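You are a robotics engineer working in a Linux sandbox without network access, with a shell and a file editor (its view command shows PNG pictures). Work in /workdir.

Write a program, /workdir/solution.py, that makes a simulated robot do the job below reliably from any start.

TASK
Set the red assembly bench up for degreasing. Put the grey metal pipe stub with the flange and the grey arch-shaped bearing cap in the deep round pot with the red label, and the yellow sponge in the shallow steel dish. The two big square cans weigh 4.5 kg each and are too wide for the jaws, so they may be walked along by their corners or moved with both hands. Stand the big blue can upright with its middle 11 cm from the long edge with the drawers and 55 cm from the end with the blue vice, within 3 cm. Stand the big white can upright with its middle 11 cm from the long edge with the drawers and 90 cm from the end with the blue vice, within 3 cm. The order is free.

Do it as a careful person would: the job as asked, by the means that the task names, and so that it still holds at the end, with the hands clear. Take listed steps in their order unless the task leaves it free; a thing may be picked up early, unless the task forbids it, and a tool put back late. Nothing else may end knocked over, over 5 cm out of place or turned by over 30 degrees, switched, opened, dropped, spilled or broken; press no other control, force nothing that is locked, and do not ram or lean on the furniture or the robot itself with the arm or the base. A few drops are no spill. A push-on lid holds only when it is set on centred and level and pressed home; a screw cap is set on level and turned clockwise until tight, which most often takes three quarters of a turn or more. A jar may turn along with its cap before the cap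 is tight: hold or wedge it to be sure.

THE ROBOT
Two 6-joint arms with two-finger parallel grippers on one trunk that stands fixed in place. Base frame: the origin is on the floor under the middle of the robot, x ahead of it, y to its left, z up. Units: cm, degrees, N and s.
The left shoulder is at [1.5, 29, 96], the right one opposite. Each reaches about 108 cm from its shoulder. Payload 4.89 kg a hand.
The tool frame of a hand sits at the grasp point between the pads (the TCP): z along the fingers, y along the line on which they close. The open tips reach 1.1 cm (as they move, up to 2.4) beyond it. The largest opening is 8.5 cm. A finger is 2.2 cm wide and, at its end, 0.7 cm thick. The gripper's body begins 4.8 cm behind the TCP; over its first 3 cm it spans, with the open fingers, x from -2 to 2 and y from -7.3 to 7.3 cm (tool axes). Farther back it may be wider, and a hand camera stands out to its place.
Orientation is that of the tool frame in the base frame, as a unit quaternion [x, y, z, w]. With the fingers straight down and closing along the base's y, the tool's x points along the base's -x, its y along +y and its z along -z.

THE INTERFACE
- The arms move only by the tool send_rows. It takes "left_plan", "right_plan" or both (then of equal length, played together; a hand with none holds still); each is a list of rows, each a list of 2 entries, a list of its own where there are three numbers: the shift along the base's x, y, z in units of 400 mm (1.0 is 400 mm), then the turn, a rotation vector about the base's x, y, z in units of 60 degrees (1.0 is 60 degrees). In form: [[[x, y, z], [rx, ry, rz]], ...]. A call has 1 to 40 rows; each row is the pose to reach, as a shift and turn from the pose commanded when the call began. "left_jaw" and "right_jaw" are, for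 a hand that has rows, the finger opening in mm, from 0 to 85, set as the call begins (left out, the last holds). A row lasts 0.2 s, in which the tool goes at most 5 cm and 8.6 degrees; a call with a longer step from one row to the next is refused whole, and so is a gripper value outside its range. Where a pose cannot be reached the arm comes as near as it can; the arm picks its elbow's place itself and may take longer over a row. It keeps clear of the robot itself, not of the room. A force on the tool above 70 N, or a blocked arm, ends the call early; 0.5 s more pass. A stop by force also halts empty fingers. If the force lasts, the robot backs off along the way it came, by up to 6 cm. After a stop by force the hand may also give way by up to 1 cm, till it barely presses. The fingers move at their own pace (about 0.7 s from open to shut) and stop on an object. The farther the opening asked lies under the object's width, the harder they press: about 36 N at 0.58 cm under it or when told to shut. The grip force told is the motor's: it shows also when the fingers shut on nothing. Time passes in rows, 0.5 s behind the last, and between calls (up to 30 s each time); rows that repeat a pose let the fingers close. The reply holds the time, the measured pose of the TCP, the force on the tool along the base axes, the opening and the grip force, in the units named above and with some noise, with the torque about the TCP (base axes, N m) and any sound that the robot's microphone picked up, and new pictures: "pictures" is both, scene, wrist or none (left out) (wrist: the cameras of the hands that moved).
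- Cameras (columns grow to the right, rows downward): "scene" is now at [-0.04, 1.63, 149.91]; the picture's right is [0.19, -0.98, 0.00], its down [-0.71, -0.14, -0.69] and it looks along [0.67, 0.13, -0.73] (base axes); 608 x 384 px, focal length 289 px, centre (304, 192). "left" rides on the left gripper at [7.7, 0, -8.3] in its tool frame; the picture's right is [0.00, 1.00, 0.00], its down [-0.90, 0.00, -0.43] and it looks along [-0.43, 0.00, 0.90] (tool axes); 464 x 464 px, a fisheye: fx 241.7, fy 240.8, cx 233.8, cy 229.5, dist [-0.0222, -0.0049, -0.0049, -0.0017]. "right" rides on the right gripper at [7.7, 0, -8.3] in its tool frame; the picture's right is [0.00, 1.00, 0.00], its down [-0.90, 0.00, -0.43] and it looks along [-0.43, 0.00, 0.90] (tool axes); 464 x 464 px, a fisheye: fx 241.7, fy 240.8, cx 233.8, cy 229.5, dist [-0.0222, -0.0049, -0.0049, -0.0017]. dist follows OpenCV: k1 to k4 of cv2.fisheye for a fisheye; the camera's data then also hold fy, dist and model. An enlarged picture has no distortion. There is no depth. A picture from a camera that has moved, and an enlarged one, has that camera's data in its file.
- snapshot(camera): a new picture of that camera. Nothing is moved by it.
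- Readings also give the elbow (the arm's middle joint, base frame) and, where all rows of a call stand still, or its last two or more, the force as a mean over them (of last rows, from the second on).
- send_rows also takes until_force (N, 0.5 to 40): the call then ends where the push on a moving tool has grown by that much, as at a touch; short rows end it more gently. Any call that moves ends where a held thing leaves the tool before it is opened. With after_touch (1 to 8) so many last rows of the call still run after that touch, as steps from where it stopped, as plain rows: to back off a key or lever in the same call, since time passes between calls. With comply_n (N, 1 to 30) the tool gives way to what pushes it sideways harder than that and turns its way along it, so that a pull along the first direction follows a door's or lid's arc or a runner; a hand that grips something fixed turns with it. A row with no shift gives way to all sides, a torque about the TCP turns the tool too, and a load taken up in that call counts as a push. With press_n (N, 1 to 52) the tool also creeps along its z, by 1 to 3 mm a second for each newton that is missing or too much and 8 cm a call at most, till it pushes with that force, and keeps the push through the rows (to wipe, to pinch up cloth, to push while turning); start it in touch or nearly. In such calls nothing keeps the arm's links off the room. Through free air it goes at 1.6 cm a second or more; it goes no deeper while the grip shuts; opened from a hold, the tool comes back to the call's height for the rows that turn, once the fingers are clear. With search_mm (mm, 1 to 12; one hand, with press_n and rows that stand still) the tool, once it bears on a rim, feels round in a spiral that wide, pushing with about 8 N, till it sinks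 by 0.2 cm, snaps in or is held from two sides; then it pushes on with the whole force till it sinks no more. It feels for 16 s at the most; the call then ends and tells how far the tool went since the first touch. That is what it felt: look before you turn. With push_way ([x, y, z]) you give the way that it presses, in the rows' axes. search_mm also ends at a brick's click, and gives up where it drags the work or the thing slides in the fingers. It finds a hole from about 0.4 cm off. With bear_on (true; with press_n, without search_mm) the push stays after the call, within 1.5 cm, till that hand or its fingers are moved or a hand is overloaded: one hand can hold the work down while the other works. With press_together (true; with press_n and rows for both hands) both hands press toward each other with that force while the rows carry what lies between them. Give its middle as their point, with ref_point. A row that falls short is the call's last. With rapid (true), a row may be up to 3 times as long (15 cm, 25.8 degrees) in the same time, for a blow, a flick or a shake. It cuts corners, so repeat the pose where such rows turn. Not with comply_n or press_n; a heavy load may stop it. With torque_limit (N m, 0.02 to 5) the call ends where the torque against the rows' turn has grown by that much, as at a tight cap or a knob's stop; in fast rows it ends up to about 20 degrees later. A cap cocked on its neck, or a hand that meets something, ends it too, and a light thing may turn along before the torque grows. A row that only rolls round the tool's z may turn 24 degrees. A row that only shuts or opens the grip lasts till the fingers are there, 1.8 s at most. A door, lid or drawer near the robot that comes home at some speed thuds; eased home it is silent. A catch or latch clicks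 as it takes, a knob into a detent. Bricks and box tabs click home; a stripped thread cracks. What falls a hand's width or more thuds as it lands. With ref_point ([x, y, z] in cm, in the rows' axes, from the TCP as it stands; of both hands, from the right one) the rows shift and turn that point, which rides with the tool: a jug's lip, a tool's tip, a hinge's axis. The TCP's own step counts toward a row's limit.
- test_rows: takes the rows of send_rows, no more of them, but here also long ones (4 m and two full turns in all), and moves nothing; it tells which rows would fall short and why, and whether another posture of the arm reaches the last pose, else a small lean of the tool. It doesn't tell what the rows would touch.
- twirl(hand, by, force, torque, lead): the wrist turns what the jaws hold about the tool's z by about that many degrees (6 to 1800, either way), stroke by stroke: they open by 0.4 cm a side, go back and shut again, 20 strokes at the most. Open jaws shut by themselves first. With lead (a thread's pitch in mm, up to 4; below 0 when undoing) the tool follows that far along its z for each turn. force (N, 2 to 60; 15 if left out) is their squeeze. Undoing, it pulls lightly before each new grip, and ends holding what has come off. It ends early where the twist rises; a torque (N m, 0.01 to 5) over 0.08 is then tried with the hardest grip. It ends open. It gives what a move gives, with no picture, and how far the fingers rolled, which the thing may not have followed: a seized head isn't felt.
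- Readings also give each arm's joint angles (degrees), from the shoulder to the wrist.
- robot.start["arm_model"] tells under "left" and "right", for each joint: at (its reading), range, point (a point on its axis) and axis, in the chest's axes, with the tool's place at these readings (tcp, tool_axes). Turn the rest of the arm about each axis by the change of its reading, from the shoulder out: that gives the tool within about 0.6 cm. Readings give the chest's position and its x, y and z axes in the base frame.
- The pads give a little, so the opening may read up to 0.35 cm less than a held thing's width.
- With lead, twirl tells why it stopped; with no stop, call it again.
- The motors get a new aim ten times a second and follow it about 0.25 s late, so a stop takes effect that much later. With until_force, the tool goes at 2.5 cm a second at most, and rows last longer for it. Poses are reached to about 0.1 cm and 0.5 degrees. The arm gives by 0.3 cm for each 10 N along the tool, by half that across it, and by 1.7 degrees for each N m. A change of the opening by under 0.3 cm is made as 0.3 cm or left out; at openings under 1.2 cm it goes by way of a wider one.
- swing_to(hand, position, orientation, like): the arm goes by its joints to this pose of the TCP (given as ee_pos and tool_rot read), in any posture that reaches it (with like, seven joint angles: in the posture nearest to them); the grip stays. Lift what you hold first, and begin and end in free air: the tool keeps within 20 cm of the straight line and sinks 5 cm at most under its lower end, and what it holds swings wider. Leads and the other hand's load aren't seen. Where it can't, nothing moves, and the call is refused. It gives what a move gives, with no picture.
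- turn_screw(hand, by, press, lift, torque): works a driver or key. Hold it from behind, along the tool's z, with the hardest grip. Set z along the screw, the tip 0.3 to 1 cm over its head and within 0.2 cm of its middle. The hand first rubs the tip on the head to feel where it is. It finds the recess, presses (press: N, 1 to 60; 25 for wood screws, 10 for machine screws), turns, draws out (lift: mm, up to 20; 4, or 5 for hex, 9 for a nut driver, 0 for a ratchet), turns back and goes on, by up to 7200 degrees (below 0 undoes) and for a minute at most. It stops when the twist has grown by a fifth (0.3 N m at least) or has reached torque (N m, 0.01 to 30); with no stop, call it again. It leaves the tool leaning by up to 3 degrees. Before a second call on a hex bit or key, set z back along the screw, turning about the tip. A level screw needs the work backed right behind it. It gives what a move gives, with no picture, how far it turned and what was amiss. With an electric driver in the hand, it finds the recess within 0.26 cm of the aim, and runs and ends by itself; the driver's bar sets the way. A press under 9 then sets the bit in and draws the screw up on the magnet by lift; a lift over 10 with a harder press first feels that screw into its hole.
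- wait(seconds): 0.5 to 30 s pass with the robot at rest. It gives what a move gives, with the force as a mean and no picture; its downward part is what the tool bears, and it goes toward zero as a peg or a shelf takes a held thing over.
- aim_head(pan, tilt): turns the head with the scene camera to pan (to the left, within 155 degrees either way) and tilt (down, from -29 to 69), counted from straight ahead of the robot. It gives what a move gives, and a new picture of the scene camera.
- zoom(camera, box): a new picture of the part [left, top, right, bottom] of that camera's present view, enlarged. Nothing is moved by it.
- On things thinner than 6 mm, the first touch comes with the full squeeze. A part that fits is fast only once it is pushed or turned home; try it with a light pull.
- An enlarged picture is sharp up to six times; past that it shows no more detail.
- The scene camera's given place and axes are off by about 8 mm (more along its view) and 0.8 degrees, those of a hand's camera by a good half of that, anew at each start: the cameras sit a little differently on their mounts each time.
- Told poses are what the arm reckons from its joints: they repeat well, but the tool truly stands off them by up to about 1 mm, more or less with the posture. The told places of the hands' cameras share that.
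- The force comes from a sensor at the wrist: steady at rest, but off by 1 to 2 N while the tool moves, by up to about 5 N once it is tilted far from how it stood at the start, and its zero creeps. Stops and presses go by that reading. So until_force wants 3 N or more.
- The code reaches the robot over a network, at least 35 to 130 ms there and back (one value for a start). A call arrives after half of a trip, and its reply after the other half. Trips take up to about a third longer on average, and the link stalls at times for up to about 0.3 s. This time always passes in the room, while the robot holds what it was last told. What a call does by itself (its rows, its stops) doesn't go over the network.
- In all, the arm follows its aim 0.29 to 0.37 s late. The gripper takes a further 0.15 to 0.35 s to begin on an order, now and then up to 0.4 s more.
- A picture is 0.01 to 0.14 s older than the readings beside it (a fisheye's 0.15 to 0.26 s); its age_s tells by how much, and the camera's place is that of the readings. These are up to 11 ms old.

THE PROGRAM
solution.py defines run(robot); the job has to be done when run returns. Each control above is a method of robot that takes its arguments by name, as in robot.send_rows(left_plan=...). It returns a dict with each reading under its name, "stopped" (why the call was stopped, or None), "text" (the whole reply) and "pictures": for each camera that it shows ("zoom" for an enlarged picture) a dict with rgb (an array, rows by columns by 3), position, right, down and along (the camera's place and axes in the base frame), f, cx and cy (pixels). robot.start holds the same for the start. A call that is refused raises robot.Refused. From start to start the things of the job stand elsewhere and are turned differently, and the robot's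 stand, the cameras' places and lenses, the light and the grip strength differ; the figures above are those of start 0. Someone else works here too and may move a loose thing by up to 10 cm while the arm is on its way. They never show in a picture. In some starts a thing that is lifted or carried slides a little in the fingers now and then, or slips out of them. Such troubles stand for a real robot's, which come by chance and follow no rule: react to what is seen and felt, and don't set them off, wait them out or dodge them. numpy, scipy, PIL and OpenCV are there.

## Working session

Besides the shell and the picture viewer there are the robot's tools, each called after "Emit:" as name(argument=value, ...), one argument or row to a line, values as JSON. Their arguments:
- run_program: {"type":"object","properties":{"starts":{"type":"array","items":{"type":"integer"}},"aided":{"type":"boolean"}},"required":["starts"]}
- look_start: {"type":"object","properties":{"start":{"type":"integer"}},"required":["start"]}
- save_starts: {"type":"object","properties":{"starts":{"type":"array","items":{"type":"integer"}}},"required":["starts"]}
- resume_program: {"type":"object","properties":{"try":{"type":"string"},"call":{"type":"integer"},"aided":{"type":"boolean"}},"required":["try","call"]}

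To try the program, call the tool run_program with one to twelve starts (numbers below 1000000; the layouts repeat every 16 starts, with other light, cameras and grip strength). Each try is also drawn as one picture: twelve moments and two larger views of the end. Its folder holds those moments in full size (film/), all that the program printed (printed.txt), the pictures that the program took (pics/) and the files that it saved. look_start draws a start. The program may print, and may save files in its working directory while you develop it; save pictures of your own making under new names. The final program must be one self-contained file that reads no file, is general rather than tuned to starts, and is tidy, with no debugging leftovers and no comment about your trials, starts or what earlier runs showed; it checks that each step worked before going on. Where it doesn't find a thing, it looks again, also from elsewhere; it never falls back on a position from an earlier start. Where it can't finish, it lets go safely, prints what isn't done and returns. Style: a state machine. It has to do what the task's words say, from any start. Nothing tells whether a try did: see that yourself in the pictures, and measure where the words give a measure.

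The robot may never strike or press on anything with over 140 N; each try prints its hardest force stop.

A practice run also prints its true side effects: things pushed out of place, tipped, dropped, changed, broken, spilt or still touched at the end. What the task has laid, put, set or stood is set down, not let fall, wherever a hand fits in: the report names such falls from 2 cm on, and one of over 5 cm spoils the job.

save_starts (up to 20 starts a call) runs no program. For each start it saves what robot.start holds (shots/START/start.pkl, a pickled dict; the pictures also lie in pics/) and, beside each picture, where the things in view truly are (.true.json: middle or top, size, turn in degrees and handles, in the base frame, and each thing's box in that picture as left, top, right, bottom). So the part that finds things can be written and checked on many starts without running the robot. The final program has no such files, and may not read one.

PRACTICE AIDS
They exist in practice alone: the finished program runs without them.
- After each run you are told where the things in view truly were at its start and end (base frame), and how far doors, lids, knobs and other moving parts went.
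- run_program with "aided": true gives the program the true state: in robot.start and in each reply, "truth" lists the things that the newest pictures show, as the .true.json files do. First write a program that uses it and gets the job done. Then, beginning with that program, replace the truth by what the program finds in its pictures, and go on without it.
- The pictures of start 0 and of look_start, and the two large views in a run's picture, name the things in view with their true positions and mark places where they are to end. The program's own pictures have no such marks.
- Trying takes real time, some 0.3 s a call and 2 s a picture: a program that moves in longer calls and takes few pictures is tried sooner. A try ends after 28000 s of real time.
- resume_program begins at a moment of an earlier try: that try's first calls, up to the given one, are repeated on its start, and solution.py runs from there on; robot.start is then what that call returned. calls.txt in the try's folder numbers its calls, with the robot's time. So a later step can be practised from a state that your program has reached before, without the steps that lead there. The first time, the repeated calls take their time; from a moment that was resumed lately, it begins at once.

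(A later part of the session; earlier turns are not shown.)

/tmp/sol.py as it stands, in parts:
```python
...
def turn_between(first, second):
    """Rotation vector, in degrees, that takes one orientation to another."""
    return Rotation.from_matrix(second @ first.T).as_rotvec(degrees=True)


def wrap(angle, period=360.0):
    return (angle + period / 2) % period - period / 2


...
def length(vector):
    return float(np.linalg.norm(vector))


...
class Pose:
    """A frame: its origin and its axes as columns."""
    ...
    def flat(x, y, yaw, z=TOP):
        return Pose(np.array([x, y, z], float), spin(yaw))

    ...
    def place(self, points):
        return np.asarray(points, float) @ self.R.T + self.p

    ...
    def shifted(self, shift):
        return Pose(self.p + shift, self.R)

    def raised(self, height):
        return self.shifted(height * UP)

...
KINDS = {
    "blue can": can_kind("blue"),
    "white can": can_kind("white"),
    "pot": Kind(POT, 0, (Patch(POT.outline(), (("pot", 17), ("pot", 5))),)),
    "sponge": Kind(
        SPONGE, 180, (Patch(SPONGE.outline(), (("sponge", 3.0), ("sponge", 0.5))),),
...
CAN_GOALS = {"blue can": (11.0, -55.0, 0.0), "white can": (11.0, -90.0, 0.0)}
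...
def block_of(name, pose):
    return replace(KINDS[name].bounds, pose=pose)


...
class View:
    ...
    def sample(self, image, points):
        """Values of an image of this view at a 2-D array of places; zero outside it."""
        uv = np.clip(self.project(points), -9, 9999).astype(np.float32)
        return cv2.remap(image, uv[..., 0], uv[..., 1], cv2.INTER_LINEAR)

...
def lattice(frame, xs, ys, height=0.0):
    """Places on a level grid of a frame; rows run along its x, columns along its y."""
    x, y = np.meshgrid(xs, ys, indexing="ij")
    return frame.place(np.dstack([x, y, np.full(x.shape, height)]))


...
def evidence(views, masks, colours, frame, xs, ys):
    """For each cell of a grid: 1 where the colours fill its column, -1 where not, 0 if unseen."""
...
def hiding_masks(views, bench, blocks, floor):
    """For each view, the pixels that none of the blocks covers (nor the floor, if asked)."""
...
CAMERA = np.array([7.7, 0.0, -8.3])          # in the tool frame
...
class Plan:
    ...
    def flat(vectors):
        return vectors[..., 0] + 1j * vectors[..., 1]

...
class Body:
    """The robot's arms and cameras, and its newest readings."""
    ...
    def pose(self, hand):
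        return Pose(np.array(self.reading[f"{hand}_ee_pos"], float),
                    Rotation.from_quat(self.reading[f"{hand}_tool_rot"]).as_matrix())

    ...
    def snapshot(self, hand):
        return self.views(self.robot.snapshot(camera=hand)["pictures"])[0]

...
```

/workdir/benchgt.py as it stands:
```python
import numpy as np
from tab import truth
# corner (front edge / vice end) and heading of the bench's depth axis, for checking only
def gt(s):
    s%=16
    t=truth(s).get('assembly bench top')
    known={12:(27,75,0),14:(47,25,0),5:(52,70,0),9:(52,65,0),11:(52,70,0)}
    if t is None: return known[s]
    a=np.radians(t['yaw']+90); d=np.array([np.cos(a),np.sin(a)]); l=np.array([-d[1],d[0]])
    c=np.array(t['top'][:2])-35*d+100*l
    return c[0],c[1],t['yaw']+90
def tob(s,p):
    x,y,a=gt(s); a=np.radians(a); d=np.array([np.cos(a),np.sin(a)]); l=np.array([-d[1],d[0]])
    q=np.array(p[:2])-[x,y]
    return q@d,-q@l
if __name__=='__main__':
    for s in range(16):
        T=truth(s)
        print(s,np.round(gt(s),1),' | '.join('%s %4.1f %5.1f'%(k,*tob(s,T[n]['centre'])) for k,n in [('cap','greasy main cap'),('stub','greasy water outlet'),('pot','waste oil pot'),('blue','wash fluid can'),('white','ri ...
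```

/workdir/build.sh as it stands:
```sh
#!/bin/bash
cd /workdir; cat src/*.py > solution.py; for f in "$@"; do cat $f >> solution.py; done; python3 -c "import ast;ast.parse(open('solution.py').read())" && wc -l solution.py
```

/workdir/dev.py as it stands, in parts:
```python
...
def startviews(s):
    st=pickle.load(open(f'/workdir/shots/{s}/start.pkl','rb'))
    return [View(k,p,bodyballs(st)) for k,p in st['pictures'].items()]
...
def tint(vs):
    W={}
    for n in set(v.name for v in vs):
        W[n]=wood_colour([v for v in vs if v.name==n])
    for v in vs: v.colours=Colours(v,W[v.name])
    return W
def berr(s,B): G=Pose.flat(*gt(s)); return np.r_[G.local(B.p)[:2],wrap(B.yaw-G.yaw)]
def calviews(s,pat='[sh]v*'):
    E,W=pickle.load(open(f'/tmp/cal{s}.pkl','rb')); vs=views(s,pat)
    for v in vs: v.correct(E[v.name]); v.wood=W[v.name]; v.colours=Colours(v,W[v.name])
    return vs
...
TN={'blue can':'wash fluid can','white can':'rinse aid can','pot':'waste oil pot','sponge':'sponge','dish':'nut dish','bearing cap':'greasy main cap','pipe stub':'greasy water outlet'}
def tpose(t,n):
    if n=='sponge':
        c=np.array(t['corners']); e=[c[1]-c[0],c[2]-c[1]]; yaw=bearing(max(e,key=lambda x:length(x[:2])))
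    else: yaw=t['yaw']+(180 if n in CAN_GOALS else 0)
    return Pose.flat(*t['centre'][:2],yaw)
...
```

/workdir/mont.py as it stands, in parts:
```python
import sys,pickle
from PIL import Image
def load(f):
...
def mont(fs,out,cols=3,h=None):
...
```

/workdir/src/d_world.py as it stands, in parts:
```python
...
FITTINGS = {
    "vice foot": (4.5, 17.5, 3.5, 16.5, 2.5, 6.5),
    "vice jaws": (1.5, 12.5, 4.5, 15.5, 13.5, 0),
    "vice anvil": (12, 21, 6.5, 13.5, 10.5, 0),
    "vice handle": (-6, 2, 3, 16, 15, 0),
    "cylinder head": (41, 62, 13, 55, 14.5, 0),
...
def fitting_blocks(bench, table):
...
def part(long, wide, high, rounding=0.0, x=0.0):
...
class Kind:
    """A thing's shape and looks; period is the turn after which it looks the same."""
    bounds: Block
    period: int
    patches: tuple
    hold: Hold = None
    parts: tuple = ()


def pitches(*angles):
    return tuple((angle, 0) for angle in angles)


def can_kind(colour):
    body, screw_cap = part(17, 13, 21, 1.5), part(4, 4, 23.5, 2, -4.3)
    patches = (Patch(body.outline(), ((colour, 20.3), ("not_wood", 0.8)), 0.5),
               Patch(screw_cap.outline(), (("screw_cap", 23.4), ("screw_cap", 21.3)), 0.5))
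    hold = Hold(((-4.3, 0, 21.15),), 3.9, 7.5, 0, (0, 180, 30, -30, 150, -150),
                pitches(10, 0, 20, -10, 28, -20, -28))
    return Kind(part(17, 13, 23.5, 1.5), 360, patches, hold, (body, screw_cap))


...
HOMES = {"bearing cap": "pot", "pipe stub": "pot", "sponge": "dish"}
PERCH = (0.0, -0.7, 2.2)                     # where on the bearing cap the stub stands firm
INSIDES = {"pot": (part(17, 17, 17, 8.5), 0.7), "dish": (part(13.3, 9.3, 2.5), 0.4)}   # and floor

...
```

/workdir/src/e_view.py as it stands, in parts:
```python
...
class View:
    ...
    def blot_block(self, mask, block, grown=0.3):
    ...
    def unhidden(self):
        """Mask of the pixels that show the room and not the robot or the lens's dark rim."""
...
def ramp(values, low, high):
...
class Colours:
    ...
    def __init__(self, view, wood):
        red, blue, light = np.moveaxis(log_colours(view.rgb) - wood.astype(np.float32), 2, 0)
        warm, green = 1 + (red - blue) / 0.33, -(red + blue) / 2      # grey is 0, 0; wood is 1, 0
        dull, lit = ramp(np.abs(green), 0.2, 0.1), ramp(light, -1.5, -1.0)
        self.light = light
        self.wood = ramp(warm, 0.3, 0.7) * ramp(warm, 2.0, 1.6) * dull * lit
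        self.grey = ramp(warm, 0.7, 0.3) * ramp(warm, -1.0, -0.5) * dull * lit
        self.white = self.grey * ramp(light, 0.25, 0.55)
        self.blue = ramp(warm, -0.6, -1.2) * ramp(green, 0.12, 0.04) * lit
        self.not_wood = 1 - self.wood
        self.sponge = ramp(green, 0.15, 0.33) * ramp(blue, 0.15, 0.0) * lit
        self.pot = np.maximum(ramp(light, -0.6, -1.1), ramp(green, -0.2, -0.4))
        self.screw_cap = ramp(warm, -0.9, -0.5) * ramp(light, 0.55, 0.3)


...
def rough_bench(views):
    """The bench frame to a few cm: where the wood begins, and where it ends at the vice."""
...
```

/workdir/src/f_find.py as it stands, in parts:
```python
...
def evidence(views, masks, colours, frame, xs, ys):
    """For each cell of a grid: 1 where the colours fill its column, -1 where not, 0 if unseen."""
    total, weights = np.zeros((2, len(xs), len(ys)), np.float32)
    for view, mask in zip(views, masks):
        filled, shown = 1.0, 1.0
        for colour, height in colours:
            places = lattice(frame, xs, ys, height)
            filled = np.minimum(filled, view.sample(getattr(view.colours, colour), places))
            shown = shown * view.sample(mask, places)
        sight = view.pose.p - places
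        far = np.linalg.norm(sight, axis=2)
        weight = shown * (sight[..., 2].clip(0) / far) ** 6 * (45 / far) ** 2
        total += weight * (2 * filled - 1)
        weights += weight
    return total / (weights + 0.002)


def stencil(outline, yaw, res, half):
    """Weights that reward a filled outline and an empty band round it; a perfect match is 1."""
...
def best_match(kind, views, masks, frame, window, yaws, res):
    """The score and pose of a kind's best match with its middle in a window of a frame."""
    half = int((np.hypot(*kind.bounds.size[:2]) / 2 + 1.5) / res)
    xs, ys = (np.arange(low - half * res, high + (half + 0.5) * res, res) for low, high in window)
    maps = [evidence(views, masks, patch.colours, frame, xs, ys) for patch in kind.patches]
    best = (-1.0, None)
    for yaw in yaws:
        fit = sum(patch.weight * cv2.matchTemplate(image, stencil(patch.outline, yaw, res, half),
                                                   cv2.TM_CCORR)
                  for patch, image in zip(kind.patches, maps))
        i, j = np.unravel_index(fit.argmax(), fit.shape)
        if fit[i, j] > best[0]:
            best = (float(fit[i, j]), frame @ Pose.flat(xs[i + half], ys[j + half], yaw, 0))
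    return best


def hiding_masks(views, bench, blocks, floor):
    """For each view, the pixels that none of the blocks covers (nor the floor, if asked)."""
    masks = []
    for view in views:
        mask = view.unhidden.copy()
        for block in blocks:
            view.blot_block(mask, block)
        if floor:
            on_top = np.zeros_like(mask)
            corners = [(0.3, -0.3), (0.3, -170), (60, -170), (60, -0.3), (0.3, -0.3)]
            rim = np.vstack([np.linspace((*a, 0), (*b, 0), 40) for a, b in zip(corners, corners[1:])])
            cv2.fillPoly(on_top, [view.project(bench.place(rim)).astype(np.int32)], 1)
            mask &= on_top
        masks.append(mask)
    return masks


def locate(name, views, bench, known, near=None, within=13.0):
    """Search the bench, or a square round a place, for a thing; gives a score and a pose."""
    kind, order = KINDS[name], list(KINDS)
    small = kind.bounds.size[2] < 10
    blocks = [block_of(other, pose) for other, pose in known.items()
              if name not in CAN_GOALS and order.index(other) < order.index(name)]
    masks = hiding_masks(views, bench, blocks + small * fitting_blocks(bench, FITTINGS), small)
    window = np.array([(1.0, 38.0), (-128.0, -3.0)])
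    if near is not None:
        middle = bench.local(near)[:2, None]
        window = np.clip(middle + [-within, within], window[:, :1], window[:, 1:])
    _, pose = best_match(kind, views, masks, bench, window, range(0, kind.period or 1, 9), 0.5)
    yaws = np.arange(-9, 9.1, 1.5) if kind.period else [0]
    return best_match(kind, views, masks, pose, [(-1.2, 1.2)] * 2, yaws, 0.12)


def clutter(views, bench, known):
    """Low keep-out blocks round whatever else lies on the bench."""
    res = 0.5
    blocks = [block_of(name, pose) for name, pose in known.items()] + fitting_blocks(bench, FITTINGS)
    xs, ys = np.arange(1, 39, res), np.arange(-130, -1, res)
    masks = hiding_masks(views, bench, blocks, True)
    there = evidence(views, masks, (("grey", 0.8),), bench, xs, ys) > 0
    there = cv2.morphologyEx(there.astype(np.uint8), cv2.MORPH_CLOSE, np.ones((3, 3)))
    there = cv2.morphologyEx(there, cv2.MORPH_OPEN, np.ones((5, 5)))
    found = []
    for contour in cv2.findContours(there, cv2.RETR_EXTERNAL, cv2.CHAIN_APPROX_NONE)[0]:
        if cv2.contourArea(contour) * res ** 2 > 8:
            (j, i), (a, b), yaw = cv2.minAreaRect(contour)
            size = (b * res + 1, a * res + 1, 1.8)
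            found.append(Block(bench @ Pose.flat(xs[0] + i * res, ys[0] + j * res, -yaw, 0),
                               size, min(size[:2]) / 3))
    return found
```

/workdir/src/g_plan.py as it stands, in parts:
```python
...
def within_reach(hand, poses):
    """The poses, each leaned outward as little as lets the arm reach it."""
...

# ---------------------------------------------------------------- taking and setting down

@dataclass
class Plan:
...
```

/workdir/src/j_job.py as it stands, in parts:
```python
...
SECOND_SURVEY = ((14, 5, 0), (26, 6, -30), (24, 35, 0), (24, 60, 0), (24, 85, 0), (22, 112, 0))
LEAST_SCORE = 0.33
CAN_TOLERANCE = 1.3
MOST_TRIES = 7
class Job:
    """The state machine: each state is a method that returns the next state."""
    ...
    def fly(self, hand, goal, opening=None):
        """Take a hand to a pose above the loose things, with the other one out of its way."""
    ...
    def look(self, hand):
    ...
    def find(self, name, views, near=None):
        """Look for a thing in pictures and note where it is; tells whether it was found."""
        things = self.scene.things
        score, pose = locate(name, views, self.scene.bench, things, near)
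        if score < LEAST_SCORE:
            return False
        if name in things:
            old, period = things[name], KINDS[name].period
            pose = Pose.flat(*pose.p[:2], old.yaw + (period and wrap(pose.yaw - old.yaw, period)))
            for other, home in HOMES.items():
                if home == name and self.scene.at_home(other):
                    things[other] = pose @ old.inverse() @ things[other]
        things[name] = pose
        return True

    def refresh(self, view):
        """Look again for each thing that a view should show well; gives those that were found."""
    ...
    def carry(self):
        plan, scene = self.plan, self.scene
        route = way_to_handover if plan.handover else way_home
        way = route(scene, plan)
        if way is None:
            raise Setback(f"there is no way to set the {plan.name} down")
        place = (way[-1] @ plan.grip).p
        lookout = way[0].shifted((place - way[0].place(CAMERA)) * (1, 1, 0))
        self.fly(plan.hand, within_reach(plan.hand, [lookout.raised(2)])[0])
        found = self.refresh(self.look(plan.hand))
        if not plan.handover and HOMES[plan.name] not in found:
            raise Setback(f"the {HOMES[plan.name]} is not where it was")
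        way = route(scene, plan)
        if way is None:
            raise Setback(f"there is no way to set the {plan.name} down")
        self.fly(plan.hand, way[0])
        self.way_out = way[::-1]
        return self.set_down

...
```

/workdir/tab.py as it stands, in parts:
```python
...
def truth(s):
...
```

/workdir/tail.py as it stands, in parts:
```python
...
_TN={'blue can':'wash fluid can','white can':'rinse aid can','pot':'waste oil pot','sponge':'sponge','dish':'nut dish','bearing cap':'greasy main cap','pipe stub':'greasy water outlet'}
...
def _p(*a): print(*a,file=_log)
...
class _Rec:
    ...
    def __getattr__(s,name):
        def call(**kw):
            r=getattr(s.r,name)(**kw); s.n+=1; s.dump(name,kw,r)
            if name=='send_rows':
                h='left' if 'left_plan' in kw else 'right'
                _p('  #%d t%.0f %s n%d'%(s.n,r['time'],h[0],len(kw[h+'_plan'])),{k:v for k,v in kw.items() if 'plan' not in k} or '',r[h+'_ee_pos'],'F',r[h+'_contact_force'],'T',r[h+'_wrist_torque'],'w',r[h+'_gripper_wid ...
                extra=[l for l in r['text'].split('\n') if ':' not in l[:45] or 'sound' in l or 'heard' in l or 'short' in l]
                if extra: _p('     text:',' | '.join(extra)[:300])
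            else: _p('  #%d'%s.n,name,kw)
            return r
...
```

```bash
cd /workdir && python3 - <<'E'
p='/workdir/src/e_view.py'; s=open(p).read()
s=s.replace("np.maximum(ramp(light, -0.6, -1.1), ramp(green, -0.2, -0.4))","np.maximum(ramp(light - 0.4 * ramp(warm, 1.5, 2.0), -0.85, -1.35),\n                              ramp(green, -0.2, -0.4))")
open(p,'w').write(s)
p='/workdir/src/f_find.py'; s=open(p).read()
s=s.replace('''    """For each cell of a grid: 1 where the colours fill its column, -1 where not, 0 if unseen."""''','''    """For each cell of a grid: 1 where the colours fill its column, -1 where not, 0 if unseen;
    and how well it is seen."""''')
s=s.replace("    return total / (weights + 0.002)\n","    return np.array([total, weights]) / (weights + 0.002)\n")
a=s.index("    best = (-1.0, None)"); b=s.index("def hiding_masks")
s=s[:a]+'''    best = (-1.0, 1.0, None)
    for yaw in yaws:
        stencils = [patch.weight * stencil(patch.outline, yaw, res, half) for patch in kind.patches]
        fit = sum(cv2.matchTemplate(image, weights, cv2.TM_CCORR)
                  for (image, _), weights in zip(maps, stencils))
        i, j = np.unravel_index(fit.argmax(), fit.shape)
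        if fit[i, j] > best[0]:
            seen = sum((seen[i:i + 2 * half + 1, j:j + 2 * half + 1] * np.abs(weights)).sum()
                       for (_, seen), weights in zip(maps, stencils))
            best = (fit[i, j], seen, frame @ Pose.flat(xs[i + half], ys[j + half], yaw, 0))
    return float(best[0] / max(best[1], 0.55)), best[2]


'''+s[b:]
s=s.replace('''bench, xs, ys) > 0''','''bench, xs, ys)[0] > 0''')
open(p,'w').write(s)
E
cat > t4.py <<'E'
from dev import *
import time,sol
def false_score(n,vs,B,known,G):
    # best match farther than 6 cm from the truth, with the true thing blotted out
    old=[v.unhidden.copy() for v in vs]
    for v in vs: v.blot_block(v.unhidden,block_of(n,G),0.8)
    sc,P=locate(n,vs,B,{k:p for k,p in known.items() if k!=n},G.p if len(vs)==1 else None)
    for v,o in zip(vs,old): v.unhidden[:]=o
    return sc
for s in range(16):
    sv=startviews(s); tint(sv); R=berr(s,rough_bench(sv))
    B=Pose.flat(*gt(s)); T=truth(s); vs=calviews(s,'sv*'); known={}; out=[]; o2=[]; t=time.time()
    for n in KINDS:
        sc,P=locate(n,vs,B,known); G=tpose(T[TN[n]],n); known[n]=P; out.append('%.2f/%.2f %.1f%3.0f'%(sc,false_score(n,vs,B,known,G),length(P.p-G.p),wrap(P.yaw-G.yaw,KINDS[n].period) if KINDS[n].period else 0))
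    for n,k in zip(KINDS,'blue white pot sponge dish cap stub'.split()):
        hv=calviews(s,'hv_'+k); G=tpose(T[TN[n]],n)
        sc,P=locate(n,hv,B,known,known[n].p); o2.append('%.2f/%.2f %.1f%3.0f'%(sc,false_score(n,hv,B,known,G),length(P.p-G.p),wrap(P.yaw-G.yaw,KINDS[n].period) if KINDS[n].period else 0))
    print('%2d'%s,'|'.join(out),R.round()); print('  ','|'.join(o2))
E
python3 t4.py
```

```text
 0 0.66/0.45 0.1 -2|0.83/0.33 0.4  0|0.53/0.37 0.4  0|0.78/0.46 0.2  1|0.86/0.48 0.5  0|0.90/0.51 0.1  0|0.84/0.40 0.3 -1 [ 1. -2.  0.]
   0.86/0.35 0.1  0|0.87/0.50 0.4  0|0.73/0.18 0.1  0|0.84/0.55 0.1 -0|0.90/0.46 0.3  0|0.91/0.35 0.1  0|0.87/0.46 0.5 -1
 1 0.50/0.46 0.2  2|0.84/0.30 0.3  0|0.60/0.40 0.1  0|0.83/0.51 0.4  0|0.84/0.53 0.2  0|0.89/0.51 0.0  1|0.82/0.37 0.1 -2 [ 0. -0. -1.]
   0.83/0.40 0.2  2|0.84/0.38 0.2  0|0.76/0.18 0.1  0|0.87/0.50 0.3  0|0.88/0.46 0.1  0|0.87/0.36 0.1  2|0.86/0.48 0.3 -2
 2 0.53/0.46 0.1  2|0.78/0.36 0.1  0|0.60/0.30 0.3  0|0.84/0.56 0.3  0|0.81/0.53 0.2 -1|0.91/0.48 0.2 -0|0.83/0.40 0.2 -2 [ 1. -2. -1.]
   0.69/0.64 0.4  2|0.75/0.45 0.1  0|0.79/0.18 0.3  0|0.86/0.54 0.2 -1|0.86/0.45 0.1 -1|0.92/0.27 0.2 -0|0.87/0.44 0.3  1
 3 0.58/0.45 0.3  2|0.79/0.30 0.3 -2|0.59/0.35 0.3  0|0.89/0.50 0.5 -0|0.78/0.48 0.2 -1|0.88/0.52 0.2 -1|0.76/0.44 0.2  0 [ 0. -2.  0.]
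   0.68/0.51 0.4  2|0.74/0.36 0.3 -2|0.68/0.27 0.3  0|0.89/0.60 0.4 -0|0.81/0.40 0.3 -1|0.90/0.38 0.3  0|0.82/0.47 0.2  0
 4 0.61/0.43 0.2  2|0.77/0.28 0.0  0|0.59/0.37 0.7  0|0.80/0.44 0.2 -1|0.86/0.50 0.2  0|0.90/0.42 0.1 -0|0.84/0.39 0.0 -2 [-0. -3.  1.]
   0.83/0.49 0.2 -1|0.89/0.42 0.1  0|0.83/0.18 0.2  0|0.85/0.52 0.1 -1|0.88/0.45 0.1  0|0.91/0.35 0.2  1|0.86/0.46 0.1 -2
 5 0.57/0.46 0.2 -2|0.83/0.27 0.1  0|0.50/0.42 0.3  0|0.87/0.57 0.3 -0|0.81/0.52 0.1 -0|0.86/0.50 0.1  2|0.84/0.40 0.1  2 [ 0. -2.  0.]
   0.63/0.45 0.4  2|0.90/0.49 0.0  0|0.74/0.18 0.5  0|0.86/0.57 0.2 -0|0.86/0.45 0.2 -0|0.89/0.35 0.2  3|0.86/0.48 0.4  2
 6 0.46/0.52 0.3  3|0.75/0.30 0.1  0|0.48/0.32 0.0  0|0.78/0.51 0.3  0|0.82/0.50 0.3  1|0.87/0.52 0.2  0|0.79/0.44 0.2 -2 [1. 1. 0.]
   0.78/0.77 0.1  2|0.87/0.61 0.2 -1|0.58/0.26 0.4  0|0.85/0.53 0.4  0|0.85/0.46 0.1  1|0.86/0.36 0.2  0|0.86/0.47 0.5  0
 7 0.68/0.45 0.1  0|0.79/0.32 0.2  0|0.58/0.34 0.2  0|0.84/0.47 0.3 -2|0.83/0.28 0.2  0|0.91/0.52 0.1 -0|0.80/0.39 0.2  0 [ 0. -2.  0.]
   0.84/0.74 0.4  0|0.88/0.47 0.2  0|0.79/0.18 0.5  0|0.88/0.52 0.1 -2|0.85/0.47 0.3  0|0.89/0.36 0.3 -0|0.86/0.47 0.2  0
 8 0.65/0.50 0.1  2|0.83/0.46 0.4  2|0.51/0.37 0.2  0|0.89/0.55 0.2 -1|0.83/0.55 0.3 -0|0.86/0.44 0.4  2|0.82/0.37 0.1  0 [ 0. -1. -1.]
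   0.71/0.48 0.5  0|0.80/0.39 0.4  0|0.79/0.18 0.4  0|0.92/0.54 0.2  1|0.90/0.46 0.0  1|0.89/0.35 0.5  1|0.89/0.47 0.1  0
 9 0.60/0.45 0.2  2|0.85/0.29 0.5  0|0.53/0.42 0.2  0|0.93/0.56 0.3  0|0.88/0.54 0.2 -2|0.91/0.51 0.1 -0|0.80/0.41 0.2 -1 [ 0. -1. -1.]
   0.66/0.58 0.3 -2|0.88/0.49 0.5 -2|0.64/0.18 0.1  0|0.91/0.54 0.3  0|0.91/0.44 0.2  0|0.92/0.36 0.0 -0|0.87/0.47 0.2 -1
10 0.45/0.44 0.3 -3|0.78/0.36 0.4 -2|0.52/0.30 0.2  0|0.76/0.46 0.5 -1|0.79/0.48 0.4  0|0.87/0.50 0.2  0|0.81/0.40 0.1 -1 [-2. -0.  0.]
   0.60/0.68 0.2  2|0.78/0.32 0.3  0|0.87/0.18 0.1  0|0.83/0.51 0.3 -1|0.81/0.41 0.5 -1|0.85/0.35 0.2 -2|0.84/0.47 0.1 -1
11 0.51/0.46 0.3 -2|0.86/0.37 0.4  0|0.66/0.48 0.1  0|0.90/0.53 0.2 -0|0.88/0.47 0.3 -2|0.87/0.48 0.2  0|0.84/0.38 0.1 -1 [-1.  4.  0.]
   0.64/0.33 0.2 -2|0.91/0.40 0.4  0|0.85/0.18 0.1  0|0.90/0.59 0.2 -0|0.91/0.45 0.3 -2|0.90/0.34 0.1  0|0.88/0.48 0.2 -1
12 0.49/0.45 0.3  2|0.83/0.24 0.2 -2|0.48/0.36 0.7  0|0.84/0.53 0.4  1|0.79/0.56 0.0 -1|0.84/0.51 0.2  0|0.78/0.39 0.2 -2 [3. 2. 0.]
   0.85/0.54 0.5  0|0.90/0.42 0.2  0|0.74/0.18 0.3  0|0.86/0.52 0.1 -1|0.82/0.46 0.2  0|0.86/0.36 0.1  0|0.79/0.46 0.4 -2
13 0.55/0.45 0.2 -2|0.85/0.27 0.1  0|0.53/0.32 0.2  0|0.86/0.51 0.3  1|0.85/0.54 0.4  0|0.87/0.51 0.2 -2|0.67/0.42 0.4 -2 [ 0. -4.  0.]
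   0.81/0.34 0.3 -2|0.90/0.46 0.1  0|0.78/0.18 0.5  0|0.90/0.58 0.3 -1|0.91/0.46 0.2  0|0.90/0.34 0.2 -2|0.83/0.47 0.3 -2
14 0.70/0.43 0.2 -2|0.76/0.34 0.1  0|0.56/0.40 0.2  0|0.85/0.57 0.3  0|0.86/0.51 0.3 -0|0.81/0.51 0.2  0|0.79/0.38 0.2 -2 [ 1. -2.  0.]
   0.82/0.39 0.4 -2|0.87/0.42 0.1  0|0.78/0.18 0.1  0|0.88/0.56 0.2  0|0.87/0.46 0.3 -0|0.84/0.35 0.2  0|0.87/0.48 0.1  1
15 0.72/0.54 0.1  0|0.79/0.30 0.3  0|0.45/0.31 1.1  0|0.77/0.43 0.2  2|0.88/0.28 0.1  0|0.91/0.46 0.2 -1|0.80/0.34 0.1  0 [-1.  2.  0.]
   0.86/0.52 0.2  0|0.79/0.29 0.3  0|0.66/0.28 0.2  0|0.77/0.42 0.3  5|0.90/0.39 0.4 -1|0.91/0.35 0.3  0|0.81/0.46 0.1  0
```

```bash
cd /workdir && cat > t8.py <<'E'
from dev import *
rows=[]
for s,pat in ((10,'sv*'),(6,'sv*'),(10,'hv_blue'),(5,'hv_blue'),(15,'sv*')):
    n='blue can' if s!=15 else 'pot'
    B=Pose.flat(*gt(s)); T=truth(s); vs=calviews(s,pat); G=tpose(T[TN[n]],n); ims=[]
    known={k:tpose(T[TN[k]],k) for k in CAN_GOALS} if n=='pot' else {}
    masks=hiding_masks(vs,B,[block_of(k,p) for k,p in known.items()],False)
    ax=np.arange(-15,15,0.1)
    for p in KINDS[n].patches:
        e=evidence(vs,masks,p.colours,G,ax,ax)[0]; ims.append(Image.fromarray((127+127*e[::-1,::-1]).astype(np.uint8)).convert('RGB'))
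    if len(ims)<2: ims.append(ims[0])
    v=min(vs,key=lambda v:length(v.pose.p-G.p))
    ims.append(Image.fromarray(v.sample(v.rgb,lattice(G,ax,ax,20.5 if n!='pot' else 17))[::-1,::-1]))
    rows.append(ims)
mont([r[k] for k in range(3) for r in rows],'/tmp/m.png',5,280)
E
python3 t8.py
```

```text
(no output)
```

View /tmp/m.png

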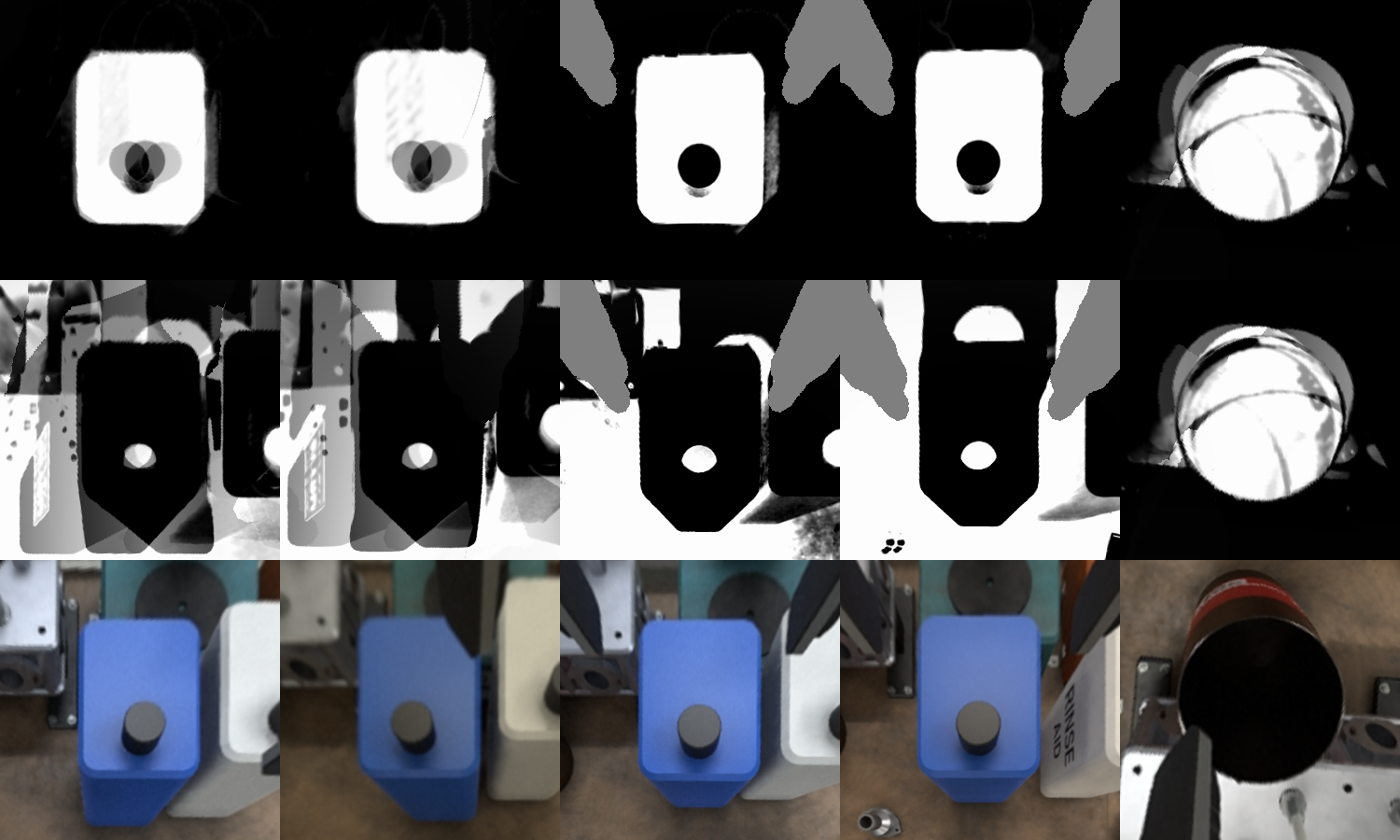

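```bash
cd /workdir && python3 - <<'E'
p='/workdir/src/d_world.py'; s=open(p).read()
s=s.replace('("screw_cap", 21.3)','("screw_cap", 22.8)').replace("part(4, 4, 23.5, 2, -4.3)","part(3.9, 3.9, 23.5, 1.95, -4.3)")
s=s.replace('''    parts: tuple = ()

''','''    parts: tuple = ()

    @property
    def small(self):
        return self.bounds.size[2] < 10

''',1)
open(p,'w').write(s)
p='/workdir/src/f_find.py'; s=open(p).read()
s=s.replace("    small = kind.bounds.size[2] < 10\n","").replace("    masks = hiding_masks(views, bench, blocks + small * fitting_blocks(bench, FITTINGS), small)","    blocks += fitting_blocks(bench, FITTINGS) if kind.small else []\n    masks = hiding_masks(views, bench, blocks, kind.small)")
open(p,'w').write(s)
p='/workdir/src/j_job.py'; s=open(p).read()
s=s.replace("LEAST_SCORE = 0.33\n","").replace("score < LEAST_SCORE","score < (0.6 if KINDS[name].small else 0.38)")
s=s.replace('''        lookout = way[0].shifted((place - way[0].place(CAMERA)) * (1, 1, 0))''','''        lookout = way[0].shifted(1.5 * (place - way[0].place(CAMERA)) * (1, 1, 0))''')
open(p,'w').write(s)
p='/workdir/tail.py'; s=open(p).read()
s=s.replace("if ':' not in l[:45] or 'sound' in l or 'heard' in l or 'short' in l]","if 'joints allow' not in l and (':' not in l[:45] or 'sound' in l or 'heard' in l or 'short' in l)]")
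open(p,'w').write(s)
E
./build.sh tail.py
```

```text
1439 solution.py
```

Emit:
run_program(
  starts=[0],
  aided=true,
)

```text
start 0: the program ran to its end; ended at 168 s after 63 calls; force stops 0; side effects: bench sponge is still touched; picture: runs/011_start0/film.png
truly, at the start (base frame, cm): greasy water outlet middle [60.8, -14.2, 91.0], turned 91.0 degrees; waste oil pot middle [71.0, 49.0, 96.5], turned -169.0 degrees; greasy main cap middle [51.4, 22.4, 89.1], turned -18.0 degrees; sponge middle [79.3, -25.6, 89.6]; nut dish middle [65.8, -33.3, 89.2], turned 102.0 degrees; wash fluid can middle [68.4, 30.5, 99.7], turned -180.0 degrees; assembly bench top top [82.0, -25.0, 88.0], turned -90.0 degrees; rinse aid can middle [70.9, 1.5, 99.7], turned -180.0 degrees
truly, at the end (base frame, cm): greasy water outlet middle [69.9, 48.6, 93.6], turned -159.0 degrees; waste oil pot middle [71.0, 49.0, 96.5], turned -169.0 degrees; greasy main cap middle [70.3, 50.0, 89.5], turned 20.0 degrees; sponge middle [70.0, -52.7, 117.6]; nut dish middle [65.8, -33.3, 89.2], turned 102.0 degrees; wash fluid can middle [68.4, 30.5, 99.7], turned -180.0 degrees; assembly bench top top [82.0, -25.0, 88.0], turned -90.0 degrees; rinse aid can middle [70.9, 1.5, 99.7], turned -180.0 degrees; torque zero key middle [62.5, -52.0, 94.9], slid to -0.0 (shut 0.0, open 0.4); packer lever middle [95.4, -53.1, 122.4], turned to -0.0 degrees (shut 0.0, open 80.0); bearing packer cone middle [97.0, -49.0, 106.6], slid to -0.0 (shut 0.0, open 6.2); dry bearing middle [79.0, -45.5, 88.7], turned -90.0 degrees; dry bearing middle [79.0, -38.5, 88.7], turned -90.0 degrees; exhaust blanking plate middle [77.0, -62.5, 88.8], turned -90.0 degrees; heater start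 key middle [86.4, -29.5, 93.6], slid to -0.0 (shut 0.0, open 0.4); torque wrench middle [59.0, -77.5, 96.2], turned to -0.0 degrees (shut 0.0, open 17.0)
truly, parts that move: vacuum tester clamp slides from 0 (shut) to 71 (open) mm: 0 at the start, 0 to 0 on the way, 0 at the end; blanking clamp lever turns from 0 (shut) to 90 (open) degrees: 0 at the start, 0 to 0 on the way, 0 at the end; sprung blanking pad slides from 0 (shut) to 9 (open) mm: -0 at the start, -0 to -0 on the way, -0 at the end; vacuum pump switch turns from 0 (shut) to 90 (open) degrees: 0 at the start, 0 to 0 on the way, 0 at the end; blue vice jaw slides from 0 (shut) to 80 (open) mm: 12 at the start, 12 to 12 on the way, 12 at the end; blue vice screw turns from 0 (shut) to 5760 (open) degrees: 864 at the start, 864 to 864 on the way, 864 at the end; torque zero key slides from 0 (shut) to 4 (open) mm: -0 at the start, -0 to -0 on the way, -0 at the end; packer lever turns from 0 (shut) to 80 (open) degrees: -0 at the start, -0 to -0 on the way, -0 at the end
carry: the dish is not where it was
Not done: the sponge.
Not done: the blue can.
Not done: the white can.
```

```bash
cd /workdir && sed -n '/STATE carry/,$p' runs/011_start0/trace.txt | cut -c1-230; python3 mont.py /tmp/m.png 4 380 $(ls runs/011_start0/pics/*.png | tail -9 | sed 3d)
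```

```text
STATE carry bearing cap
  #27 t66 l n14  [78.18, 53.46, 119.26] F [-0.4, -0.7, -6.1] T [0.04, -0.09, 0.0] w 2.53 36.0 
  #28 snapshot {'camera': 'left'}
    locate pot 1 0.62 [71.   48.96] 0 err [ 0.   -0.04]
  #29 t69 l n4  [70.98, 48.86, 117.38] F [0.4, 0.3, -7.0] T [-0.09, 0.0, 0.01] w 2.53 35.4 
STATE set_down bearing cap
  #30 t80 l n25 {'until_force': 6} [70.93, 48.8, 92.3] F [-0.1, 0.0, -6.5] T [-0.04, -0.08, 0.01] w 2.53 36.2 
  #31 t82 l n10 {'until_force': 4} [70.94, 48.8, 91.2] F [-0.3, -0.7, -6.2] T [0.06, -0.19, 0.0] w 2.53 36.0 stopped in row 9 (left hand): the force on the tool changed by as much as was asked; the commanded pose now lies on the r
STATE release bearing cap
  #32 t84 l n3 {'left_jaw': 38.0} [70.94, 48.8, 91.2] F [-0.5, -0.5, -0.2] T [0.07, -0.08, 0.0] w 3.76 0.0 
  #33 t87 l n13  [70.96, 48.81, 117.33] F [-0.4, -0.1, -0.6] T [0.01, -0.06, 0.0] w 3.76 0.0 
STATE inspect bearing cap
  #34 t89 l n4  [77.47, 52.65, 117.73] F [-0.7, -0.1, 0.8] T [0.02, -0.09, 0.0] w 3.76 0.1 
  #35 snapshot {'camera': 'left'}
    locate pot 1 0.73 [70.88 48.96] 0 err [-0.12 -0.04]
STATE choose bearing cap
    plan pipe stub left False () cpu 0.3
STATE approach pipe stub
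  #36 t93 l n15 {'left_jaw': 70.0} [64.67, 2.51, 116.58] F [0.0, 1.2, 0.8] T [-0.16, 0.02, -0.03] w 7.09 0.1 
  #37 t95 l n6 {'left_jaw': 70.0} [60.35, -14.25, 116.21] F [0.0, 0.4, 0.8] T [-0.04, 0.04, -0.02] w 7.09 0.0 
  #38 snapshot {'camera': 'left'}
    locate sponge 1 0.79 [ 79.43 -25.31] 137 err [0.13 0.29]
    locate dish 1 0.88 [ 65.72 -33.31] 102 err [-0.08 -0.01]
    locate pipe stub 1 0.89 [ 60.81 -14.18] 90 err [0.01 0.02]
  #39 t102 l n14 {'until_force': 10} [60.85, -14.42, 103.11] F [0.3, 0.2, 0.8] T [-0.04, 0.06, 0.02] w 7.09 0.0 
  #40 snapshot {'camera': 'left'}
    locate pipe stub 1 0.87 [ 60.81 -14.3 ] 90 err [ 0.01 -0.1 ]
STATE grasp pipe stub
  #41 t106 l n10 {'until_force': 8} [60.82, -14.56, 93.43] F [-0.1, 0.3, 1.0] T [-0.06, 0.01, -0.01] w 7.09 0.1 
  #42 t108 l n3 {'left_jaw': 0} [60.83, -14.56, 93.45] F [-0.2, 0.6, 1.2] T [-0.17, -0.02, -0.01] w 3.4 35.8 
STATE lift pipe stub
  #43 t112 l n14  [60.81, -14.57, 119.95] F [-0.7, 0.6, -2.2] T [-0.06, -0.07, -0.04] w 3.4 35.2 
STATE carry pipe stub
  #44 t116 l n16  [74.49, 38.3, 121.56] F [-1.0, 0.0, -2.3] T [0.02, -0.14, 0.01] w 3.4 35.8 
  #45 t118 l n5  [77.91, 51.51, 122.02] F [-0.7, -0.1, -1.6] T [0.02, -0.09, 0.0] w 3.4 35.8 
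  #46 snapshot {'camera': 'left'}
    locate pot 1 0.60 [71.   48.96] 0 err [ 0.   -0.04]
  #47 t120 l n4  [70.3, 48.65, 119.94] F [-0.1, -0.5, -2.2] T [0.09, -0.04, 0.0] w 3.4 34.4 
STATE set_down pipe stub
  #48 t130 l n23 {'until_force': 6} [70.12, 48.73, 97.17] F [-0.1, -0.2, -1.7] T [0.07, -0.06, 0.01] w 3.4 34.9 
  #49 t132 l n10 {'until_force': 4} [70.27, 48.71, 96.04] F [-0.3, -0.3, -1.5] T [0.07, -0.08, 0.01] w 3.4 35.5 stopped in row 9 (left hand): the force on the tool changed by as much as was asked; the commanded pose now lies on th
STATE release pipe stub
  #50 t134 l n3 {'left_jaw': 46.0} [70.27, 48.71, 96.05] F [-0.5, -0.4, 0.6] T [0.07, -0.11, 0.01] w 4.6 0.0 
  #51 t137 l n13  [70.25, 48.69, 119.94] F [-0.6, -0.4, -1.2] T [0.04, -0.06, -0.01] w 4.6 0.0 
STATE inspect pipe stub
  #52 t139 l n4  [77.18, 51.15, 117.76] F [-0.4, -0.2, 1.0] T [0.03, -0.05, -0.01] w 4.6 0.1 
  #53 snapshot {'camera': 'left'}
    locate pot 1 0.79 [70.88 48.96] 0 err [-0.12 -0.04]
STATE choose pipe stub
    plan sponge right False () cpu 0.4
STATE approach sponge
  #54 t143 l n15  [32.03, 51.97, 133.98] F [0.2, -0.2, 0.1] T [0.05, 0.04, -0.01] w 4.6 0.0 
  #55 t148 r n18 {'right_jaw': 85.0} [77.32, -23.31, 115.85] F [1.0, 0.2, 0.2] T [-0.04, 0.15, -0.02] w 8.51 0.0 
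  #56 snapshot {'camera': 'right'}
    locate sponge 1 0.84 [ 79.52 -25.4 ] 131 err [0.22 0.2 ]
    locate dish 1 0.92 [ 65.88 -33.03] 102 err [0.08 0.27]
  #57 t155 r n16 {'until_force': 10} [77.7, -23.23, 100.68] F [1.6, 0.1, 0.1] T [-0.02, 0.22, -0.03] w 8.51 0.1 
  #58 snapshot {'camera': 'right'}
    locate sponge 1 0.79 [ 79.21 -25.17] 132 err [-0.09  0.43]
STATE grasp sponge
  #59 t159 r n10 {'until_force': 8} [77.28, -23.05, 91.14] F [1.1, 0.1, 0.9] T [0.0, 0.19, -0.02] w 8.51 0.0 
  #60 t162 r n3 {'right_jaw': 50.0} [77.26, -22.98, 91.25] F [0.8, 0.5, 2.9] T [-0.02, 0.19, -0.03] w 4.88 4.5 
STATE lift sponge
  #61 t165 r n14  [77.22, -23.01, 117.47] F [0.9, 0.4, 0.4] T [-0.05, 0.17, -0.03] w 4.85 3.7 
STATE carry sponge
  #62 t168 r n9  [69.33, -49.24, 119.71] F [1.5, 0.4, 0.1] T [-0.05, 0.23, -0.05] w 4.85 4.1 
  #63 snapshot {'camera': 'right'}
  !! Setback('the dish is not where it was')
STATE recover sponge
STATE finish sponge
```

View /tmp/m.png

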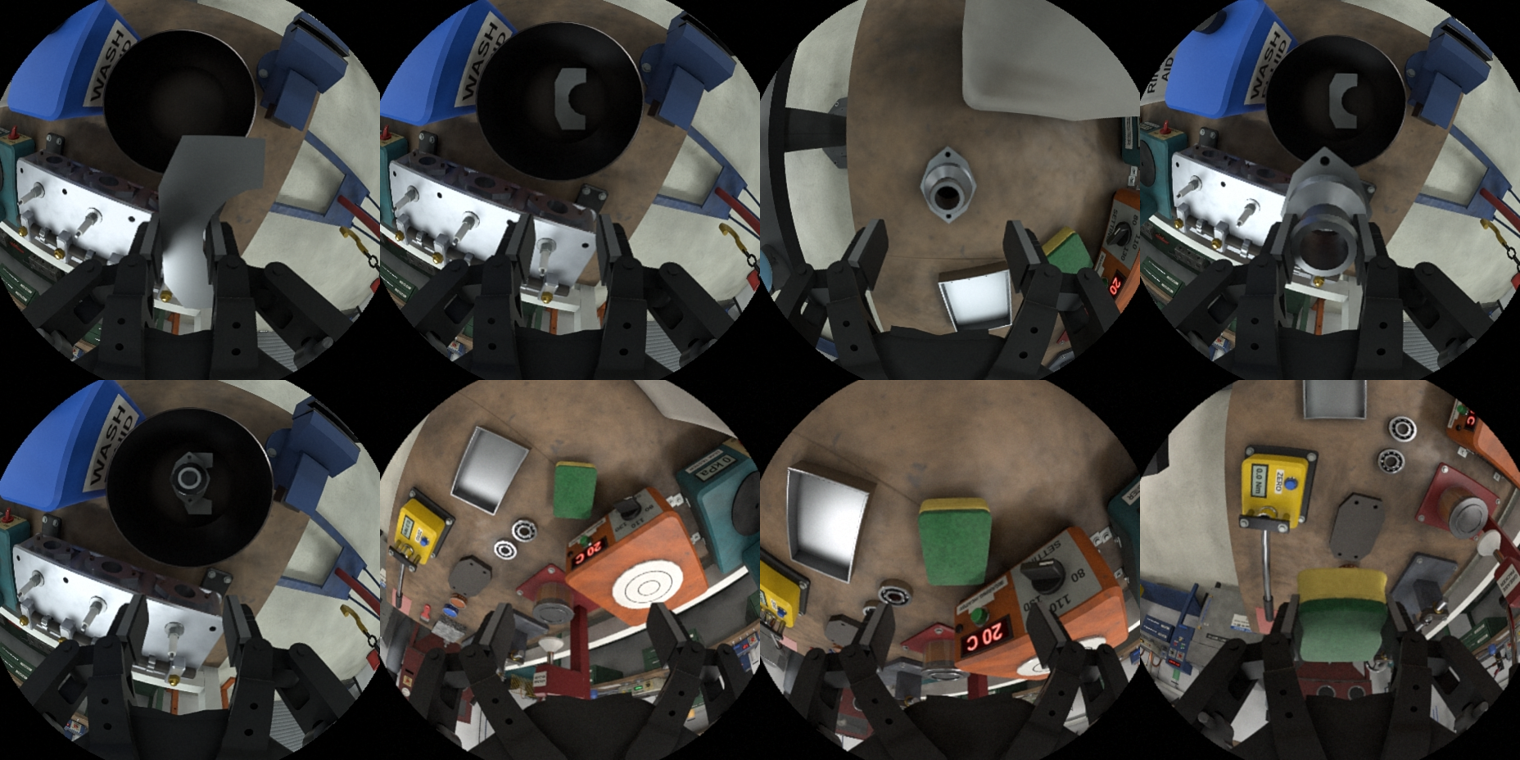

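```bash
cd /workdir && python3 - <<'E'
p='/workdir/src/j_job.py'; s=open(p).read()
a=s.index("        place = (way[-1] @ plan.grip).p"); b=s.index("        found = self.refresh(self.look(plan.hand))")
s=s[:a]+'''        place = (way[-1] @ plan.grip).p
        if not plan.handover:
            place = scene.things[HOMES[plan.name]].place((0, 0, KINDS[HOMES[plan.name]].bounds.size[2]))
        self.fly(plan.hand, lookout(plan.hand, way[0].raised(2), place))
'''+s[b:]
open(p,'w').write(s)
p='/workdir/src/g_plan.py'; s=open(p).read()
s=s.replace('''

# ---------------------------------------------------------------- taking and setting down''','''

def lookout(hand, pose, place):
    """A tool pose shifted level so that the camera sees a place past what the fingers hold."""
    eye, sight = pose.place(CAMERA), pose.R[:, 2]
    seen = eye + sight * (place[2] - eye[2]) / sight[2]
    return within_reach(hand, [pose.shifted(place - seen)])[0]


# ---------------------------------------------------------------- taking and setting down''')
open(p,'w').write(s)
p='/workdir/src/d_world.py'; s=open(p).read()
s=s.replace("(part(17, 17, 17, 8.5), 0.7)","(part(17, 17, 17, 8.5), 0.4)")
open(p,'w').write(s)
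E
cat > tail_walk.py <<'E'
_move=Body.move
_W=[None]
def _mv(self,hand,poses,*a,**k):
    ok=_move(self,hand,poses,*a,**k)
    if _W[0]:
        self.robot.snapshot(camera=hand); t=_REC.truth[_TN[_W[0].plan.name]]
        P=self.pose(hand); c=P@_W[0].plan.grip; w=poses[-1]@_W[0].plan.grip
        _p('      cmd-meas',poses[-1].p-P.p,turn_between(P.R,poses[-1].R),'| hand says',c.place((0,0,11.7)),'%.0f'%c.yaw,'tilt %.1f'%np.degrees(np.arccos(min(1,c.R[2,2]))),'| true',t['centre'],t['yaw']+180,t['tilt'],t['foot_top_z'])
    return ok
Body.move=_mv
_walk=Job.walk
def _wk(self):
    _W[0]=self
    try: return _walk(self)
    finally: _W[0]=None
_wk.__name__='walk'; Job.walk=_wk
E
./build.sh tail.py tail_walk.py
```

```text
1463 solution.py
```

Emit:
run_program(
  starts=[0],
  aided=true,
)

```text
start 0: the program ran to its end; ended at 59 s after 25 calls; force stops 0; side effects: none; picture: runs/012_start0/film.png
truly, at the start (base frame, cm): greasy water outlet middle [60.8, -14.2, 91.0], turned 91.0 degrees; waste oil pot middle [71.0, 49.0, 96.5], turned -169.0 degrees; greasy main cap middle [51.4, 22.4, 89.1], turned -18.0 degrees; sponge middle [79.3, -25.6, 89.6]; nut dish middle [65.8, -33.3, 89.2], turned 102.0 degrees; wash fluid can middle [68.4, 30.5, 99.7], turned -180.0 degrees; assembly bench top top [82.0, -25.0, 88.0], turned -90.0 degrees; rinse aid can middle [70.9, 1.5, 99.7], turned -180.0 degrees
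truly, at the end (base frame, cm): greasy water outlet middle [60.8, -14.2, 91.0], turned 91.0 degrees; waste oil pot middle [71.0, 49.0, 96.5], turned -169.0 degrees; greasy main cap middle [58.3, 16.9, 89.1], turned -18.0 degrees; sponge middle [79.3, -25.6, 89.6]; nut dish middle [65.8, -33.3, 89.2], turned 102.0 degrees; wash fluid can middle [68.4, 30.5, 99.7], turned -180.0 degrees; assembly bench top top [82.0, -25.0, 88.0], turned -90.0 degrees; rinse aid can middle [70.9, 1.5, 99.7], turned -180.0 degrees; bolts drawer middle [68.6, 42.0, 76.9], slid to 0.0 (shut 0.0, open 45.9); shells drawer middle [68.6, 42.0, 66.4], slid to 0.0 (shut 0.0, open 45.9); head spark plug middle [92.0, 28.0, 104.9], turned -90.0 degrees; springs drawer middle [68.6, 42.0, 55.9], slid to 0.0 (shut 0.0, open 45.9); blue vice jaw middle [52.4, 65.0, 95.9], slid to 1.2 (shut 0.0, open 8.0)
truly, parts that move: vacuum tester clamp slides from 0 (shut) to 71 (open) mm: 0 at the start, 0 to 0 on the way, 0 at the end; blanking clamp lever turns from 0 (shut) to 90 (open) degrees: 0 at the start, 0 to 0 on the way, 0 at the end; sprung blanking pad slides from 0 (shut) to 9 (open) mm: -0 at the start, -0 to -0 on the way, -0 at the end; vacuum pump switch turns from 0 (shut) to 90 (open) degrees: 0 at the start, 0 to 0 on the way, 0 at the end; blue vice jaw slides from 0 (shut) to 80 (open) mm: 12 at the start, 12 to 12 on the way, 12 at the end; blue vice screw turns from 0 (shut) to 5760 (open) degrees: 864 at the start, 864 to 864 on the way, 864 at the end; torque zero key slides from 0 (shut) to 4 (open) mm: -0 at the start, -0 to -0 on the way, -0 at the end; packer lever turns from 0 (shut) to 80 (open) degrees: -0 at the start, -0 to -0 on the way, -0 at the end
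grasp: the fingers did not close on the bearing cap
Not done: the bearing cap.
Not done: the pipe stub.
Not done: the sponge.
Not done: the blue can.
Not done: the white can.
```

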